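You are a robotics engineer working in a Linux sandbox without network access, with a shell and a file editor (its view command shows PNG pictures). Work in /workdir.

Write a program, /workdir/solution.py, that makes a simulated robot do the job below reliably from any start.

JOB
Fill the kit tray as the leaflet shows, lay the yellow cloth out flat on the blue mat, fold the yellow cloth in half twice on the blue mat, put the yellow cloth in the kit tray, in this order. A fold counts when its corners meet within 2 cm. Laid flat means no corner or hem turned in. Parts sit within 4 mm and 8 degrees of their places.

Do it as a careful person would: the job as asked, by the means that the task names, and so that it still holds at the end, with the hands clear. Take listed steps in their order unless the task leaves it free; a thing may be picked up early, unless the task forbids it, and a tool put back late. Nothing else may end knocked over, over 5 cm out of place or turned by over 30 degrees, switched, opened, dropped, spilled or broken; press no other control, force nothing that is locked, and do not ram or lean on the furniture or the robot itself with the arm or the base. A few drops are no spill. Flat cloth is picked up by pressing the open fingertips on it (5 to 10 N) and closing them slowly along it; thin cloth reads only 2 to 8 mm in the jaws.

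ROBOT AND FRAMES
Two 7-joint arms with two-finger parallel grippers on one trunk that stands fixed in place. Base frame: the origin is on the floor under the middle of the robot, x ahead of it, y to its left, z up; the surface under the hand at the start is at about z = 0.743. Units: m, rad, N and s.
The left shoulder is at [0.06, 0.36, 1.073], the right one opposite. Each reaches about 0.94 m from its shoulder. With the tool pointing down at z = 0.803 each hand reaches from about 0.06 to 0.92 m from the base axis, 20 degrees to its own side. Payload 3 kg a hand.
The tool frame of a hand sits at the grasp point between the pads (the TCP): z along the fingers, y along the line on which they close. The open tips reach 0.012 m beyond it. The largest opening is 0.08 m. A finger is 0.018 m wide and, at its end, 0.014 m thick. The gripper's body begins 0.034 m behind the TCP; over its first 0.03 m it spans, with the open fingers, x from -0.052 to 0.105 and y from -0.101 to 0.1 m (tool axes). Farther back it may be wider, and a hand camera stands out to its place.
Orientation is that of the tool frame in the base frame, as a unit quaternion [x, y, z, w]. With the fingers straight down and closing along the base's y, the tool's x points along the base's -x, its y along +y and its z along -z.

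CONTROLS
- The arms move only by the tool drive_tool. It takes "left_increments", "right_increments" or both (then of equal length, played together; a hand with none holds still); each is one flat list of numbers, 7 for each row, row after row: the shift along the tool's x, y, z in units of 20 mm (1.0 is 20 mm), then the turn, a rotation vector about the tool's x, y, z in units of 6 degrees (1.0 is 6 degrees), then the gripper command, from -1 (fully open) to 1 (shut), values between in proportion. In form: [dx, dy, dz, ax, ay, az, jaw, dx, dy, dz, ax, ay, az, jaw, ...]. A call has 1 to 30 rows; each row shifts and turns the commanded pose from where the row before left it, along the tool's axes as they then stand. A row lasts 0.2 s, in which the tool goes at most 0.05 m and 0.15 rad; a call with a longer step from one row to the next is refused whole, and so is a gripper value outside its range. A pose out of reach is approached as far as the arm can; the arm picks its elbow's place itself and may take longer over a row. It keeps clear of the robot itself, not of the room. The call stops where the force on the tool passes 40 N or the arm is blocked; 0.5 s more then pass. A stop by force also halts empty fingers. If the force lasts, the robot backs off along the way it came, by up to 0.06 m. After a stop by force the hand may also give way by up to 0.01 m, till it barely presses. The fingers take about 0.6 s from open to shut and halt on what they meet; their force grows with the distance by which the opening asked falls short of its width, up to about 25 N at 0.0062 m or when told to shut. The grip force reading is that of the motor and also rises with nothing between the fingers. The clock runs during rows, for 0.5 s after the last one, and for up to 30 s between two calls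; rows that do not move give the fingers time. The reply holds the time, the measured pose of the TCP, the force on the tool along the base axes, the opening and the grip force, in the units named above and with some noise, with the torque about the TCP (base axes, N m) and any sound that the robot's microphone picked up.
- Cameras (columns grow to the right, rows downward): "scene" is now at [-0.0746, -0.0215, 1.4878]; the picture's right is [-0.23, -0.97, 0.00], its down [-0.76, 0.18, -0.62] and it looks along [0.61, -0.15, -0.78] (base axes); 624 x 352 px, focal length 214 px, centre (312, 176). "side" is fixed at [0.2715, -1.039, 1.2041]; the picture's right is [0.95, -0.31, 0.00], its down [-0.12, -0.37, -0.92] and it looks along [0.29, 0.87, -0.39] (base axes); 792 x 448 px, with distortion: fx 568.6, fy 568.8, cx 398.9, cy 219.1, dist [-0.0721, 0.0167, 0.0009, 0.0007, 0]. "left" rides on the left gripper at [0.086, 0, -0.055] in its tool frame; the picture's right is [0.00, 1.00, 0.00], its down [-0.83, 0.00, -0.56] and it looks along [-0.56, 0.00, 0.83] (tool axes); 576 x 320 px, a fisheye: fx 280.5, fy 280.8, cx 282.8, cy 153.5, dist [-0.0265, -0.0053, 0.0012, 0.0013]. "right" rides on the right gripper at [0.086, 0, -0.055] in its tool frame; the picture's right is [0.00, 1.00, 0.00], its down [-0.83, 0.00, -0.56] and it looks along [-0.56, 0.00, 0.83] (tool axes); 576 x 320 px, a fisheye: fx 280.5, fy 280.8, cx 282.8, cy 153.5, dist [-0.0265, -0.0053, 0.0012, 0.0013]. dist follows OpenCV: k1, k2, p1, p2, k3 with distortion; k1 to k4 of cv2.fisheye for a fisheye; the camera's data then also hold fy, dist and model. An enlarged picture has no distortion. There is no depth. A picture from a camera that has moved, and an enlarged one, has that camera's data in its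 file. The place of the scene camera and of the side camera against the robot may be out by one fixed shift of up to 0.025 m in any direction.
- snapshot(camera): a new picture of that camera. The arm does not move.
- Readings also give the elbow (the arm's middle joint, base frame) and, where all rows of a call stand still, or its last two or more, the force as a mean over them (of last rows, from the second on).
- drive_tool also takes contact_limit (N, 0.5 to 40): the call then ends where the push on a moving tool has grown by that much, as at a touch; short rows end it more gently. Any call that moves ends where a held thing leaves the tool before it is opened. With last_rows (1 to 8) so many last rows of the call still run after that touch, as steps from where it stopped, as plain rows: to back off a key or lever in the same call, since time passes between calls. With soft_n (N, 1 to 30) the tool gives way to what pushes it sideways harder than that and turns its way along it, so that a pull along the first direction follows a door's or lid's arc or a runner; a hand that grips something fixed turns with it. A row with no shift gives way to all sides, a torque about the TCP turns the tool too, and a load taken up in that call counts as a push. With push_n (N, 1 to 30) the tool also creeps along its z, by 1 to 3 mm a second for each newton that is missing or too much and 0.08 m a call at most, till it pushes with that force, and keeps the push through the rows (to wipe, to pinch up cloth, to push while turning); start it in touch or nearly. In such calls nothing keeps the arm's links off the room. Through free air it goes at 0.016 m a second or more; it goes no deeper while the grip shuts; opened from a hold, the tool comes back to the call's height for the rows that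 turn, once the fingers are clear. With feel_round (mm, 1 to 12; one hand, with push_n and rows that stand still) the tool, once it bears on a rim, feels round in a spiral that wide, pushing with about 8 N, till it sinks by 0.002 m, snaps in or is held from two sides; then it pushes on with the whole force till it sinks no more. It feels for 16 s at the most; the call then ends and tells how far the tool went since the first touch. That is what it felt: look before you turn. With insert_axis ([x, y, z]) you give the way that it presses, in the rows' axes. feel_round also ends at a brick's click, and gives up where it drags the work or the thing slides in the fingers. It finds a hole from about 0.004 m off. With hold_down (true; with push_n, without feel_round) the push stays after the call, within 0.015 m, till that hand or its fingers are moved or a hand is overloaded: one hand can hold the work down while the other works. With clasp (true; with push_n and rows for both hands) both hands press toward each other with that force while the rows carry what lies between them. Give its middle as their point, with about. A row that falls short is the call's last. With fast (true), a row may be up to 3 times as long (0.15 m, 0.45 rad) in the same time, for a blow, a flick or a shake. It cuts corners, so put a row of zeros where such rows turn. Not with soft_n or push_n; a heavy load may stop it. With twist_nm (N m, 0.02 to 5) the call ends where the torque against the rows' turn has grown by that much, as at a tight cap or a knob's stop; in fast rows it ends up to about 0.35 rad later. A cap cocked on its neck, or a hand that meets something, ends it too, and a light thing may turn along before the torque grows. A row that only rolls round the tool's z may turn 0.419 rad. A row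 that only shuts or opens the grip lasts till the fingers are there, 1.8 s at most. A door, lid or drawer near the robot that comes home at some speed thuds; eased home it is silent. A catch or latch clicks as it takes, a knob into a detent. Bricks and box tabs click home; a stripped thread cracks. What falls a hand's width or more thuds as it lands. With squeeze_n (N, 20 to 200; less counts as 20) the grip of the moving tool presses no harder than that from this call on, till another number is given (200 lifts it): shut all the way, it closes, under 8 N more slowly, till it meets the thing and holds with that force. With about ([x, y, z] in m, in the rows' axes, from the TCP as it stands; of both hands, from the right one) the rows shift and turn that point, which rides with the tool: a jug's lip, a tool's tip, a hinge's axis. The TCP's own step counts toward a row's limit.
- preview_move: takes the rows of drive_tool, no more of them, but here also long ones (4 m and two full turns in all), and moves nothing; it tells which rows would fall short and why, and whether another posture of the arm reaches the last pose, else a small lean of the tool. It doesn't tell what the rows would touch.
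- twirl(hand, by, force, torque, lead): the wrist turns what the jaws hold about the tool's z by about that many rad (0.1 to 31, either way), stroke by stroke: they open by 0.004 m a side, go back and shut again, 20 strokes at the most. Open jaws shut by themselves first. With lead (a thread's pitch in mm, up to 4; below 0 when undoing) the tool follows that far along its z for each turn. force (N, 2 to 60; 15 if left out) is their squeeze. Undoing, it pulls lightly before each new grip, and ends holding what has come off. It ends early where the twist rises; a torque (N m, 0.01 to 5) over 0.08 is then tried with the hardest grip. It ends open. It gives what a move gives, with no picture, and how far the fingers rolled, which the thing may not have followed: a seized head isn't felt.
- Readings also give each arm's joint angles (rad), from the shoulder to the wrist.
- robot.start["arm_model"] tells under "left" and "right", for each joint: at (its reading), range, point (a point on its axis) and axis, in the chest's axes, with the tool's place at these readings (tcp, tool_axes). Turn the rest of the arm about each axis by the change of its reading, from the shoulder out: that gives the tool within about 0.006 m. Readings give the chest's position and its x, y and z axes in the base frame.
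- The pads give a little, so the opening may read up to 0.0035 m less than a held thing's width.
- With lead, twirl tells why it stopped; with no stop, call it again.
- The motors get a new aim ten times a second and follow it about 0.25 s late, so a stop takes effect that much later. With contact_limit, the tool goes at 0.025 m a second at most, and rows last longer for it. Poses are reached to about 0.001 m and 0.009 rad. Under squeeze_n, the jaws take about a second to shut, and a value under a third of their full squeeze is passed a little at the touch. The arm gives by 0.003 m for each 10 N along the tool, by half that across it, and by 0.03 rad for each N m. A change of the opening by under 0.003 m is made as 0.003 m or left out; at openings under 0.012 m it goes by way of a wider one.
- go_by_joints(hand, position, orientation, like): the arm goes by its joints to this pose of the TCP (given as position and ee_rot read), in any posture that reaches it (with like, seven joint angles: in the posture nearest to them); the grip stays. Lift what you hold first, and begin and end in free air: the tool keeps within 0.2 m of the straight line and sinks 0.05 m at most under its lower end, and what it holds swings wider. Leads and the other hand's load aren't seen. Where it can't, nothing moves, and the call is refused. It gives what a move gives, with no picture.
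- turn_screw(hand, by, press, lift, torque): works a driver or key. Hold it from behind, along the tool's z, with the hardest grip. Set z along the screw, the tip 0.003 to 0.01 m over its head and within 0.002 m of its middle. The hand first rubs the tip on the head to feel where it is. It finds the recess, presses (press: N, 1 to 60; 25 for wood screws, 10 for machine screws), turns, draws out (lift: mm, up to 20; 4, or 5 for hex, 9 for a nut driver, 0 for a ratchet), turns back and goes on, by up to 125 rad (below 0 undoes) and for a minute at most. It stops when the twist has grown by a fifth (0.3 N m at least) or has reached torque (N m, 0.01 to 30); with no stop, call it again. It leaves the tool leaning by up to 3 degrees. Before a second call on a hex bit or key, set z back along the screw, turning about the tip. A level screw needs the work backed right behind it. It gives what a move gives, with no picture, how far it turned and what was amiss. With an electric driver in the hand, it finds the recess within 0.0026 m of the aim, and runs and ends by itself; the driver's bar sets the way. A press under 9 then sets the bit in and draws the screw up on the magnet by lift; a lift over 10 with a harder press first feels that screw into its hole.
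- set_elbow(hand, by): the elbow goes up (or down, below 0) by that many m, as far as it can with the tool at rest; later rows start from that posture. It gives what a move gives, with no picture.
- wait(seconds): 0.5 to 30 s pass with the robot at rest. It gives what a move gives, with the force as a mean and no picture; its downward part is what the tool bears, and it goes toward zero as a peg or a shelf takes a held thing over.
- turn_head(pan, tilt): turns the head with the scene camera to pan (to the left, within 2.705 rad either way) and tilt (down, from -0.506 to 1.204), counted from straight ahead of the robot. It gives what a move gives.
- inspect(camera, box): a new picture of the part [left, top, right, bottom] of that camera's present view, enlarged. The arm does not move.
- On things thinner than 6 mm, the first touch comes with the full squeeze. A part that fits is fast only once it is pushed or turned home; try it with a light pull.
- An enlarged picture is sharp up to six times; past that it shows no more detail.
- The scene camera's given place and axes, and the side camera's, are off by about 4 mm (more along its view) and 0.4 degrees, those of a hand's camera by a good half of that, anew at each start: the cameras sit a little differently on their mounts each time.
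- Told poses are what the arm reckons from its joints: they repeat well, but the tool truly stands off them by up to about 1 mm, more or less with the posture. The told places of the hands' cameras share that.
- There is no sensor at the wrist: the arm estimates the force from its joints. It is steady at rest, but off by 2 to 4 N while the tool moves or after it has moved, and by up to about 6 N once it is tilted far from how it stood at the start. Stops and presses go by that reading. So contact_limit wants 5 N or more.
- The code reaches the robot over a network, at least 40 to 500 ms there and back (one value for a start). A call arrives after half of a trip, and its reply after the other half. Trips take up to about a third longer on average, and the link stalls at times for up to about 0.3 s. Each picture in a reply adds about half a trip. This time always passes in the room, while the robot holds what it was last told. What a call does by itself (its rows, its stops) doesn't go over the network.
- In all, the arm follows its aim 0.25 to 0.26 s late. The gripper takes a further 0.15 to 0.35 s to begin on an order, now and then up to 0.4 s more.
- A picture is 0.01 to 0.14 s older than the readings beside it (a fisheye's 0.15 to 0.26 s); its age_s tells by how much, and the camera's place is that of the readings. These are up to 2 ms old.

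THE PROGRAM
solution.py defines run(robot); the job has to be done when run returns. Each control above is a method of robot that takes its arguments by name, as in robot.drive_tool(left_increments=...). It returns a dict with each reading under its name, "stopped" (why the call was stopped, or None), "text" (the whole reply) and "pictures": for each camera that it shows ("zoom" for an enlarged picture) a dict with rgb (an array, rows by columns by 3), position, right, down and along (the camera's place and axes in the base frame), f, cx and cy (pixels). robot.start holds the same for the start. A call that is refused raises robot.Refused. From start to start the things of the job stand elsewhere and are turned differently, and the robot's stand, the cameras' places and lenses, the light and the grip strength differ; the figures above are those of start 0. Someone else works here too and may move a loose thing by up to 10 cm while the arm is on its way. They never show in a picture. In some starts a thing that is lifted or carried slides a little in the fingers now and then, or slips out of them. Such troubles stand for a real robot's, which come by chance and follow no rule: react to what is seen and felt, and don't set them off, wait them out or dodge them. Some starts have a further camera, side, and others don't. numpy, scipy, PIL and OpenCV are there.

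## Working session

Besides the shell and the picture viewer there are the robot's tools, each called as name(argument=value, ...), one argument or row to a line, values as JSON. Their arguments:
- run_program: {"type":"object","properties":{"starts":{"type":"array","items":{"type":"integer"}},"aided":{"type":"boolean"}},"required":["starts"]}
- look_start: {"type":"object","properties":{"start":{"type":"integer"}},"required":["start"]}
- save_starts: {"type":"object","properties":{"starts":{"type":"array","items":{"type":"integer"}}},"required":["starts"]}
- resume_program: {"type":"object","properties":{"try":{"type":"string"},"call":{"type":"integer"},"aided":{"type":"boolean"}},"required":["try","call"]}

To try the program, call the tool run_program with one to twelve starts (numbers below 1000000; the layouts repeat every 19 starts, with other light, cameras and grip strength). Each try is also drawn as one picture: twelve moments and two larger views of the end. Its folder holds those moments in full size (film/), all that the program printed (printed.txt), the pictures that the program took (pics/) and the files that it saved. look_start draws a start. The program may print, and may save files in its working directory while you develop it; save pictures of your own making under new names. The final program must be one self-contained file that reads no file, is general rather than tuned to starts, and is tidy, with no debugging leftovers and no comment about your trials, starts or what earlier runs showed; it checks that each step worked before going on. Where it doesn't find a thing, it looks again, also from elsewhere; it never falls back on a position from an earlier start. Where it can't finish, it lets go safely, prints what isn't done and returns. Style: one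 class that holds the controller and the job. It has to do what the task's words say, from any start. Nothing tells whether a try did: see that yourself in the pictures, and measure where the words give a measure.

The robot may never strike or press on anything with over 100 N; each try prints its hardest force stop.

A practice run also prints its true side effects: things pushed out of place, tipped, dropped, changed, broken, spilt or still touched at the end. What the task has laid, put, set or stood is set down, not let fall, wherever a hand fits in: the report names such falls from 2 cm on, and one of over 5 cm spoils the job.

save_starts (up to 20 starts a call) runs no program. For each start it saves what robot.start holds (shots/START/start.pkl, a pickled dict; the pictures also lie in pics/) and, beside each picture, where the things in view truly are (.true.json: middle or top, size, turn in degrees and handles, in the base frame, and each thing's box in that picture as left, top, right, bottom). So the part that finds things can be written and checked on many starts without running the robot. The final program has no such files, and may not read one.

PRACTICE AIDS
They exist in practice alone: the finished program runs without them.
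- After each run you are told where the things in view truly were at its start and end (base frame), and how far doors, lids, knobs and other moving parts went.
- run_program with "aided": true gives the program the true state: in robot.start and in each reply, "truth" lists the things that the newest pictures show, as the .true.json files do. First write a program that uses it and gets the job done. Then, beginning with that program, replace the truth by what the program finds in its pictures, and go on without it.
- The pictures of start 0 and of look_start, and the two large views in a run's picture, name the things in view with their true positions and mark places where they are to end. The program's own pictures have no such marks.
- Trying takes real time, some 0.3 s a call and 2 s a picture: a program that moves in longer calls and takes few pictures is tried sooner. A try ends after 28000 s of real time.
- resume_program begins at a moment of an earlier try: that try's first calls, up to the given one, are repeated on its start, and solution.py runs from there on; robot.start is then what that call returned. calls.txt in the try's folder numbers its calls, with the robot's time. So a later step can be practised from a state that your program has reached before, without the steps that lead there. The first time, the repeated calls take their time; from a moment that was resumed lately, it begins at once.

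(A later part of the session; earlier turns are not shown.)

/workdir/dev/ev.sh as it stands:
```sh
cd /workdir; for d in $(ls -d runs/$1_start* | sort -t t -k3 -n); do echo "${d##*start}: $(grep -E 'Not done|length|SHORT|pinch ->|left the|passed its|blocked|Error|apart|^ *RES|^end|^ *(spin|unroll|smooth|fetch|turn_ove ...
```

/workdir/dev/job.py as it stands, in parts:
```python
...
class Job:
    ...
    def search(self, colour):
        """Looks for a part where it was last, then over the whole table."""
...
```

```bash
cd /workdir/dev; sh ev.sh 128
```

```text
65:  start t 272 c 151 unfold p L0.251 p L0.336 p A284-324T p A193-216T turn_over3 p A241-25F unroll0 smooth-1 smooth1  flat 0.97 278 393 t 538 c 256 p  f1 T [7, 22] c 272 p SHORT  f2 F [40] c 300  f1 F [9, 20] c 302 p SHORT  f2 F [48] c 330  f1 F [12, 16] c 332 p  f2 F [103] c 359  f1 F [23, 46] c 359 unfold p L0.248 p L0.352 LOST p A309-35F unfold p L0.305 pF[0.0] p L0.234 p L0.315 p A252-302F p A174-196T turn_over3 p A231-242T smooth-1 smooth1  flat 0.98 287 406 t 1159 c 515 p  f1 T [10, 18] c 531 p SHORT  f2 F [48] c 559  f1 F [2, 2] c 561 p  f2 F [184] c 588  f1 F [71, 75] c 588  Not done: lay out, fold and stow the cloth; check the tray (time). 
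66:  start t 329 c 188 unfold p L0.264 p L0.294 p L0.256 p L0.251 p L0.208 p L0.270 p A229-242T unfold p L0.346 p A273-303T p A150-172T turn_over3 p A230-245F smooth-1 smooth1 turn_over3 p A233-246F smooth-1 smooth1  flat 0.97 285 408 t 857 c 404 p  f1 T [4, 4] c 420 p SHORT  f2 F [72] c 447  f1 F [18, 43] c 447 unfold p L0.307 p L0.296 p L0.309 p A251-292T p A144-185F turn_over3 p A234-248F unroll1 unroll3 turn_over3 p A234-247T unroll2 turn_over3 p A239-246F unroll1 unroll3 turn_over3 p A25-25F unroll2 turn_over3 p A240-247F  Not done: lay out, fold and stow the cloth; check the tray (time). 
67: LOST  start t 280 c 172 unfold p L0.329 p A264-312F p A175-200T unroll2 smooth-1 smooth1  flat 0.98 286 404 t 465 c 250 p  f1 T [7, 8] c 266 p SHORT  f2 T [38] c 295  f1 F [0, 4] c 297 p  f2 F [181] c 326  f1 F [9, 82] c 326 unfold p L0.335 p A271-321F p A170-191T turn_over0 spin0 turn_over3 p A227-235T smooth-1  flat 0.97 288 409 t 816 c 406 p  f1 T [3, 3] c 422 p SHORT  f2 T [12] c 451 p  f3 T [10] c 471  done t 956 
68: LOST  start t 250 c 140 unfold LOST p L0.218 p L0.244 p L0.337 p A276-301T p A192-203T turn_over3 FORCE p A236-249F unroll3 smooth-1 smooth1  flat 0.98 289 407 t 524 c 261 p  f1 T [3, 8] c 277 p  f2 F [85] c 305  f1 F [6, 8] c 305 p  f2 F [162] c 333  f1 F [24, 38] c 333 unfold p L0.308 p L0.342 p A281-330F unfold p L0.338 p A267-308T p A178-196T unfold p L0.240 p L0.252 p L0.271 p L0.216 p L0.285 p L0.261 unfold p L0.248 p L0.232 LOST p L0.235 p L0.208 p L0.312 LOST p A248-264T p A209-225T  Not done: lay out, fold and stow the cloth; check the tray (time). 
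69: LOST SHORT SHORT SHORT SHORT SHORT SHORT SHORT SHORT SHORT SHORT SHORT SHORT SHORT SHORT SHORT SHORT SHORT SHORT SHORT SHORT SHORT SHORT SHORT SHORT SHORT SHORT SHORT SHORT SHORT SHORT SHORT SHORT SHORT SHORT SHORT SHORT SHORT SHORT SHORT SHORT SHORT SHORT SHORT  Not done: fill the tray; lay out, fold and stow the cloth; check the tray (the yellow part could not be put in its place). SHORT 
70: LOST LOST LOST  start t 348 c 188 unfold p L0.247 p L0.335 p A276-317T p A207-232T turn_over3 p A217-231F unroll2 turn_over3 p A237-244T unroll3 smooth-1 smooth1  flat 0.99 286 406 t 673 c 321 p  f1 T [3, 10] c 337 p  f2 T [21] c 365 LOST p fetch p unfold p L0.299 p L0.275 p L0.259 p L0.173 p L0.188 p L0.322 FORCE p A248-280T p A216-236T turn_over3 p A238-25F turn_over3 p A243-248F unroll1 turn_over3 p A243-25F turn_over3 p A241-248F unroll1 turn_over3 p A237-240T turn_over3 p A225-239F unroll1 smooth-1  flat 0.98 286 405 t 1480 c 648 p  f1 T [7, 18] c 664 p  f2 F [96] c 691  f1 F [52, 54] c 691  Not done: lay out, fold and stow the cloth; check the tray (time). 
71:  start t 227 c 127 unfold LOST p L0.250 p L0.283 p L0.351 p A280-313T p A189-202T unfold p L0.335 p A265-301T p A167-183T turn_over3 FORCE p A231-242T unroll0 FORCE unroll2 turn_over3 FORCE p A236-248F unroll1 turn_over3 FORCE p A240-25F unroll0 smooth-1 smooth1 turn_over3 FORCE p A233-248F unroll1 turn_over3 FORCE p A246-25F unroll0 unroll2 turn_over3 FORCE p A238-25F unroll1 turn_over3 FORCE p A242-25F unroll0 smooth-1 smooth1 turn_over3 FORCE p A236-248F smooth-1  flat 0.99 280 404 t 1108 c 498 p  f1 T [8, 16] c 514 p BLOCK  f2 F [285] c 537  f1 F [6, 16] c 537 pF[0.0]  f2 F [280] c 555  f1 F [6, 16] c 555 pF[0.0]  f2 F [274] c 573  f1 F [6, 16] c 573 pF[0.0]  f2 F [262] c 591  f1 F [5, 16] c 591 p  Not done: lay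 out, fold and stow the cloth; check the tray (time). 
72:  start t 334 c 186 unfold p L0.333 p A270-305T p A190-210T unfold p L0.295 LOST p L0.302 p L0.348 p A271-301T p A168-186T turn_over0 spin0 turn_over3 p A230-244F unroll3 smooth-1 smooth1 turn_over3 p A226-240F smooth-1 smooth1  flat 0.98 283 392 t 850 c 392 p  f1 T [5, 10] c 410 p  f2 F [115] c 438  f1 F [15, 16] c 438 p SHORT  f2 F [101] c 465  f1 F [15, 33] c 465 unfold p L0.268 p L0.275 p L0.376 p A316-35F p A193-226T turn_over0 spin0 turn_over3 p A230-244F smooth-1 smooth1  flat 0.97 282 398 t 1306 c 585 p  f1 T [13, 31] c 601  Not done: lay out, fold and stow the cloth; check the tray (time). 
73: LOST  start t 452 c 225 unfold p L0.279 p L0.298 p L0.293 p L0.274 p L0.248 p L0.239 unfold FORCE p L0.232 pF[0.0] p L0.299 p L0.312 p A239-289F p LOST A148-189T unfold p L0.241 p L0.256 p L0.239 p L0.215 pF[0.0] p L0.254 p L0.366 p A301-347F p A190-204T turn_over3 p A236-246F turn_over3 p A226-239F smooth-1 smooth1  flat 0.98 289 410 t 1352 c 557 p  f1 T [6, 9] c 575 p  f2 F [75] c 603  f1 F [4, 40] c 603  Not done: lay out, fold and stow the cloth; check the tray (time). 
74:  start t 229 c 124 unfold p L0.246 p L0.295 pF[0.0] p L0.258 pF[0.0] p L0.204 p L0.240 p L0.225 unfold FORCE p L0.269 p L0.266 p L0.293 p L0.290 p A227-275F p A187-226F unfold p L0.345 p A267-309T p A177-202T turn_over3 FORCE p A229-244F smooth-1 FORCE smooth1 turn_over3 FORCE p A237-247T smooth-1 FORCE smooth1 turn_over3 p A241-25F smooth-1 smooth1  flat 0.97 291 409 t 1052 c 464 p  f1 T [6, 7] c 480 p  f2 F [46] c 508  f1 F [3, 9] c 510 p  f2 F [177] c 537  f1 F [40, 77] c 537 unfold p L0.258 p L0.282 p L0.266 p L0.215 p L0.233 p L0.234  Not done: lay out, fold and stow the cloth; check the tray (time). 
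75:  start t 291 c 176 unfold LOST p L0.255 p L0.311 p A248-293T p A188-217T unfold p L0.278 p L0.307 p A251-290T unfold p L0.294 p L0.322 p A245-280T p A142-160T turn_over3 p A223-232T turn_over3 p A239-245T smooth-1 smooth1 turn_over3 p A222-227T turn_over2 spin2 turn_over3 p A228-236T smooth-1 smooth1  flat 0.96 289 408 t 954 c 451 p  f1 T [1, 10] c 467 p  f2 F [43] c 495  f1 F [11, 11] c 497 p  f2 F [203] c 524  f1 F [12, 57] c 524 unfold p L0.159 p L0.229 p L0.339 p A281-313T p A146-168T  Not done: lay out, fold and stow the cloth; check the tray (time). 
76:  start t 259 c 147 unfold p L0.312 p A241-291F p A237-24F turn_over3 p A240-25F smooth-1 smooth1 turn_over3 p A222-236F smooth-1 smooth1  flat 1.0 289 409 t 554 c 266 p  f1 T [6, 8] c 282 p SHORT SHORT  f2 T [15] c 313 LOST p fetch p unfold p L0.304 p L0.280 p L0.277 p L0.239 p L0.300 p A246-254T p A156-196F turn_over0 spin0 turn_over0 spin0 turn_over2 p A224-239F unroll2 turn_over3 p A236-249F turn_over3 p A234-241T unroll2 smooth-1 unroll0 turn_over3 p A222-228T unroll3 smooth-1 smooth1  flat 0.95 277 390 t 1355 c 594 p  f1 F [17, 21] c 610 p SHORT  f2 F [143] c 639  f1 F [21, 59] c 639  Not done: lay out, fold and stow the cloth; check the tray (time). 
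```

```bash
cd /workdir; for s in 65 66 67 68 70 71 72 73 74 75 76; do echo "== $s $(grep STATE runs/128_start$s/log.txt | cut -c16-60)"; awk '/second_fold arr/{n++; f=1} f&&n<=2{print} /CORNERS 2/{f=0}' runs/128_start$s/log.txt | grep -E "SHORT|DBG|CORNERS|stopped|second_fold" | cut -c1-250; done
```

```text
== 65 [0.6082000136375427, -0.11649999022483826], '
 second_fold arr(439, 2) t=585 c=276
   DBG in [0.0025] -181 -4 z4 | -178 -5 z0 | 54 -172 z0 | 39 -155 z12
   DBG shut [0.0025, 0.003] -139 28 z6 | -138 31 z0 | 72 -125 z0 | 54 -104 z13
   DBG up [0.0025, 0.003] -63 -50 z36 | -46 -61 z30 | -51 -66 z34 | -27 -72 z62
   SHORT {left:{at:(0.6568,-0.06599,0.7645),yaw:-126.1,roll:0},right:{at:(0.5832,-0.167,0.7645),yaw:53.92,roll:0}} [0.6484, -0.0595, 0.7759] [0.5841, -0.1658, 0.7645]
   DBG down [0.0025, 0.003] -150 3 z7 | -150 6 z0 | -144 -5 z0 | -115 -19 z0
 CORNERS 2 0 -12 z8 | -11 15 z2 | -9 6 z2 | 21 -9 z0
 second_fold arr(297, 2) t=655 c=306
   DBG in [0.0025] -118 -67 z2 | -124 -48 z0 | -129 -73 z5 | -96 -87 z-1
   DBG shut [0.0025, 0.0025] -77 -29 z7 | -83 -9 z1 | -100 -21 z7 | -69 -34 z-1
   DBG up [0.0025, 0.0028] -49 -45 z104 | -25 -37 z76 | -9 -94 z0 | 1 -79 z14
   DBG down [0.0025, 0.0028] -78 -37 z6 | -86 -16 z2 | -130 -40 z0 | -127 -24 z7
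   SHORT {left:{at:(0.6923,-0.08226,0.7633)},right:{at:(0.6443,-0.1975,0.7633)}} [0.642, -0.0579, 0.7639] [0.6009, -0.177, 0.7601]
 CORNERS 2 22 0 z8 | 20 11 z3 | -22 -12 z0 | -20 3 z6
== 66 [0.5591999888420105, 0.031000003218650818], '
 second_fold arr(438, 2) t=908 c=424
   DBG in [0.0019] -182 4 z3 | 50 -170 z0 | 53 -171 z2 | -182 0 z3
   DBG shut [0.0019, 0.0] -146 50 z3 | 86 -124 z0 | 89 -125 z2 | -146 46 z3
 SHORT {right:{at:(0.5138,-0.02671,0.9),jaws:0}} [0.5895, 0.073, 0.8364] [0.5132, -0.0263, 0.8826]
 CORNERS 2 -25 -14 z1 | 25 28 z-1 | 34 -14 z12 | -36 0 z0
== 67 [0.5608999729156494, -0.17409999668598175], '
 second_fold arr(439, 2) t=511 c=270
   DBG in [0.0024] 44 -169 z2 | -163 -5 z3 | -170 0 z0 | 39 -164 z0
   DBG shut [0.0024, 0.002] 80 -124 z2 | -123 33 z4 | -130 39 z0 | 72 -117 z0
   DBG up [0.0022, 0.002] -10 -50 z21 | -50 -44 z57 | -19 -41 z34 | -16 -50 z32
   DBG down [0.0024, 0.002] -131 44 z0 | -133 12 z0 | -137 41 z0 | -130 40 z0
   SHORT {left:{at:(0.6742,-0.1266,0.9)},right:{at:(0.5952,-0.2241,0.9)}} [0.6746, -0.126, 0.8822] [0.5956, -0.2245, 0.8986]
 CORNERS 2 0 11 z0 | 1 -26 z0 | 0 7 z1 | 0 7 z0
 second_fold arr(281, 2) t=572 c=301
   DBG in [0.0034] -124 -6 z0 | -122 -42 z0 | -122 -10 z1 | -123 -10 z0
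   DBG shut [0.0034, 0.0019] -85 35 z0 | -70 -16 z0 | -77 33 z2 | -78 34 z0
   DBG up [0.0034, 0.0019] 42 59 z2 | -38 -34 z119 | -9 7 z64 | -2 9 z59
   DBG down [0.0036, 0.0019] -69 156 z0 | -73 -18 z0 | -76 65 z4 | -73 74 z1
 CORNERS 2 14 87 z0 | -11 -92 z0 | -5 0 z5 | 2 5 z2
== 68 [0.5591999888420105, -0.11959999799728394], '
 second_fold arr(438, 2) t=570 c=281
   DBG in [0.0031] -175 3 z12 | 38 -169 z2 | 46 -171 z2 | -174 -1 z11
   DBG shut [0.0031, 0.0112] -136 40 z12 | 62 -121 z3 | 73 -125 z2 | -135 38 z11
   DBG up [0.0031, 0.0112] -68 -34 z37 | -47 -57 z47 | -4 -21 z0 | -20 11 z1
   DBG down [0.0034, 0.0112] -147 27 z4 | -138 3 z3 | -138 88 z0 | -130 87 z17
 CORNERS 2 -1 -37 z6 | 0 -43 z1 | -2 41 z0 | 5 39 z14
 second_fold arr(316, 2) t=632 c=309
   DBG in [0.0031] -123 -50 z7 | -126 -70 z4 | -120 16 z0 | -115 13 z13
   DBG shut [0.0031, 0.002] -74 -25 z13 | -87 -26 z4 | -81 59 z0 | -76 56 z12
   DBG up [0.0031, 0.002] -62 -37 z128 | 15 51 z9 | -7 44 z52 | -21 59 z75
   DBG down [0.0031, 0.002] -74 -31 z14 | -93 114 z1 | -74 88 z18 | -60 85 z32
 CORNERS 2 8 -102 z2 | -24 56 z3 | -3 24 z6 | 20 21 z26
== 70 [0.5617000460624695, -0.06889998912811279], '
 second_fold arr(438, 2) t=720 c=341
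   DBG in [0.0028] -177 5 z0 | 39 -172 z0 | 40 -174 z2 | -169 0 z16
   DBG shut [0.0031, 0.005] -136 36 z0 | 65 -124 z0 | 63 -125 z2 | -123 26 z17
   DBG up [0.0031, 0.0028] -50 -57 z30 | -42 -61 z34 | -43 -71 z39 | -66 -45 z54
   DBG down [0.0034, 0.0028] -151 19 z0 | -140 13 z1 | -138 3 z0 | -135 5 z19
 CORNERS 2 -7 6 z2 | -1 5 z2 | 0 -5 z0 | 8 -7 z20
 second_fold arr(436, 2) t=1530 c=668
   DBG in [0.0017] 39 -181 z5 | -186 -3 z4 | -180 1 z0 | 50 -164 z1
   DBG shut [0.0017, 0.0] 73 -134 z5 | -152 43 z3 | -146 47 z0 | 84 -117 z1
 CORNERS 2 -4 -29 z7 | -45 2 z4 | 0 33 z0 | 50 -6 z0
== 71 [0.46109992265701294, -0.11900000274181366], 
 second_fold arr(441, 2) t=1156 c=518
   ~ 527 {} stopped in row 10 (left hand): the arm was blocked (arm near the other arm) l[0.5242, -0.0765, 0.7962] F[0.0, -0.4, -2.0] w0.0036 r[0.4409, -0.1805, 0.8106] F[0.8, 0.6, -1.2] w0.036
 CORNERS 2 -107 88 z0 | -107 82 z8 | 113 -91 z7 | 102 -79 z6
 second_fold arr(407, 2) t=1214 c=541
 CORNERS 2 -105 87 z0 | -105 81 z8 | 112 -88 z8 | 98 -79 z6
== 72 [0.6625000238418579, -0.020600005984306335], 
 second_fold arr(432, 2) t=905 c=414
   DBG in [0.0023] 47 -164 z0 | -173 1 z0 | -176 3 z12 | 37 -160 z10
   DBG shut [0.0023, 0.0104] 73 -116 z0 | -134 42 z0 | -137 43 z12 | 58 -110 z10
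   DBG up [0.0023, 0.0104] -2 12 z0 | -16 29 z1 | -52 -44 z34 | -42 -54 z55
   DBG down [0.0023, 0.0106] -107 91 z0 | -101 111 z9 | -146 31 z2 | -126 -1 z0
 CORNERS 2 9 41 z0 | 16 56 z9 | -16 -41 z10 | -10 -55 z0
 second_fold arr(311, 2) t=968 c=442
   DBG in [0.0034] -78 29 z0 | -57 17 z11 | -104 -31 z1 | -113 -80 z1
   DBG shut [0.0034, 0.0] -38 71 z0 | -17 59 z11 | -63 13 z1 | -73 -38 z1
 SHORT {right:{at:(0.5294,-0.02203,0.9),jaws:0}} [0.6174, 0.0672, 0.8376] [0.5292, -0.0226, 0.8851]
 CORNERS 2 21 29 z0 | 15 43 z6 | -22 -20 z2 | -14 -53 z0
== 73 [0.608799934387207, -0.019200026988983154], '
 second_fold arr(441, 2) t=1416 c=579
   DBG in [0.0024] 42 -171 z8 | 47 -168 z3 | -170 -4 z4 | -175 -3 z3
   DBG shut [0.0024, 0.0105] 71 -123 z8 | 78 -120 z3 | -129 33 z4 | -132 30 z4
   DBG up [0.0024, 0.0105] -27 -63 z37 | 29 -27 z7 | 14 -15 z6 | -35 -63 z49
   DBG down [0.0024, 0.0105] -136 18 z0 | -86 73 z-1 | -124 79 z8 | -139 16 z0
 CORNERS 2 -15 -29 z0 | 33 27 z0 | -6 29 z8 | -12 -26 z1
== 74 [0.45979994535446167, -0.1201000064611435], '
 second_fold arr(444, 2) t=1102 c=484
   DBG in [0.0025] -180 -1 z12 | -174 -3 z10 | 44 -177 z6 | 37 -177 z6
   DBG shut [0.0025, 0.0032] -139 31 z11 | -135 34 z9 | 65 -129 z7 | 52 -127 z6
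   DBG up [0.0025, 0.0032] -62 -46 z35 | -55 -51 z34 | -46 -68 z32 | -54 -73 z56
   DBG down [0.0025, 0.0035] -150 10 z15 | -148 12 z12 | -151 2 z2 | -133 -26 z7
 CORNERS 2 -3 11 z14 | -3 14 z12 | -8 3 z1 | 14 -28 z8
 second_fold arr(301, 2) t=1171 c=514
   DBG in [0.0018] -128 -25 z4 | -130 -48 z13 | -138 -66 z2 | -116 -97 z6
   DBG shut [0.0018, 0.0] -96 23 z4 | -98 0 z13 | -106 -17 z3 | -84 -48 z7
 CORNERS 2 -3 99 z0 | 34 16 z0 | -19 -38 z0 | -10 -77 z0
== 75 [0.6096999645233154, -0.0203000009059906], 's
 second_fold arr(437, 2) t=1001 c=471
   DBG in [0.0022] -174 5 z3 | 33 -168 z19 | 32 -159 z17 | -176 5 z1
   DBG shut [0.0022, 0.0032] -129 34 z3 | 50 -120 z9 | 58 -116 z14 | -135 43 z1
   DBG up [0.0022, 0.0029] -65 -43 z43 | -41 -61 z45 | -30 -59 z40 | -47 -50 z26
   DBG down [0.0025, 0.0032] -141 14 z7 | -136 12 z4 | -141 25 z0 | -147 23 z11
 CORNERS 2 8 -23 z2 | -1 7 z2 | -4 18 z0 | -3 -3 z7
 second_fold arr(294, 2) t=1068 c=501
   DBG in [0.0036] -121 -72 z0 | -126 -56 z2 | -129 -45 z0 | -122 -51 z10
   DBG shut [0.0036, 0.0] -88 -22 z1 | -94 -6 z4 | -97 4 z0 | -90 -1 z11
 CORNERS 2 -40 79 z0 | 17 -98 z0 | 13 -86 z0 | 11 104 z0
== 76 [0.6075000166893005, -0.11900000274181366], '
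 second_fold arr(439, 2) t=604 c=286
   DBG in [0.005] 43 -171 z0 | -171 -3 z2 | -173 2 z2 | 40 -167 z0
   DBG shut [0.0046, 0.0033] 55 -121 z0 | -128 27 z3 | -133 36 z3 | 55 -117 z0
   DBG up [0.0046, 0.0033] -38 -66 z40 | -56 -57 z51 | -46 -56 z32 | -44 -52 z37
   SHORT {left:{at:(0.6584,-0.06967,0.7645),yaw:-127.9,roll:0},right:{at:(0.5816,-0.1683,0.7645),yaw:52.11,roll:0}} [0.6503, -0.0649, 0.7723] [0.5814, -0.1688, 0.765]
   DBG down [0.005, 0.004] -136 -8 z1 | -138 -5 z6 | -146 5 z2 | -137 5 z3
   SHORT {left:{at:(0.6947,-0.0993,0.9)},right:{at:(0.6272,-0.2036,0.9)}} [0.6948, -0.0997, 0.8711] [0.6263, -0.2031, 0.898]
 CORNERS 2 1 -7 z2 | 2 -4 z7 | -5 6 z2 | 0 6 z3
 second_fold arr(439, 2) t=1406 c=614
   DBG in [0.0026] 61 -154 z11 | 33 -173 z0 | -167 23 z7 | -160 7 z7
   DBG shut [0.0026, 0.0023] 77 -112 z10 | 67 -127 z0 | -129 64 z7 | -114 38 z5
   DBG up [0.0026, 0.0023] -24 -56 z33 | 16 5 z0 | -3 79 z0 | -36 -37 z55
   DBG down [0.003, 0.0023] -132 21 z8 | -92 99 z16 | -89 160 z11 | -120 25 z1
   SHORT {left:{at:(0.7027,-0.1033,0.9)},right:{at:(0.6285,-0.2032,0.9)}} [0.7035, -0.1036, 0.8798] [0.6267, -0.2033, 0.8967]
 CORNERS 2 -24 -53 z8 | 13 25 z15 | 15 84 z11 | -3 -55 z1
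```

```bash
cd /workdir; cat > dev/f2v.py <<'E'
import sys,glob,re,cv2,numpy as np,os
run=sys.argv[1]; ims=[]
for d in sorted(glob.glob(f'/workdir/runs/{run}_start*')):
    L=open(d+'/log.txt').read().split('\n'); last=None; views=[]; pend=None; fresh=False
    for l in L:
        m=re.search(r'VIEW (\d+)',l)
        if m: last=int(m.group(1))
        if 'first_fold arr' in l: fresh=True; flat=last
        if 'second_fold arr' in l and fresh: pend=last; fresh=False
        m=re.search(r'RES f2 . \[(\d+)',l)
        if m and pend: views.append((flat,pend,last,m.group(1))); pend=None
    for f,a,b,g in views:
        for v in (a,b):
            im=cv2.imread(f'{d}/v{v:02d}.png')[60:480,60:480]; im=cv2.resize(im,(245,245),interpolation=cv2.INTER_AREA)
            cv2.putText(im,d[-2:]+(' '+g if v==b else ''),(4,240),0,0.7,(255,255,255),2); ims.append(im)
per=8; ims+=[np.zeros_like(ims[0])]*(-len(ims)%per)
cv2.imwrite('/workdir/dev/m.png',np.vstack([np.hstack(ims[i:i+per]) for i in range(0,len(ims),per)]))
E
python3 dev/f2v.py 128
```

```text
(no output)
```

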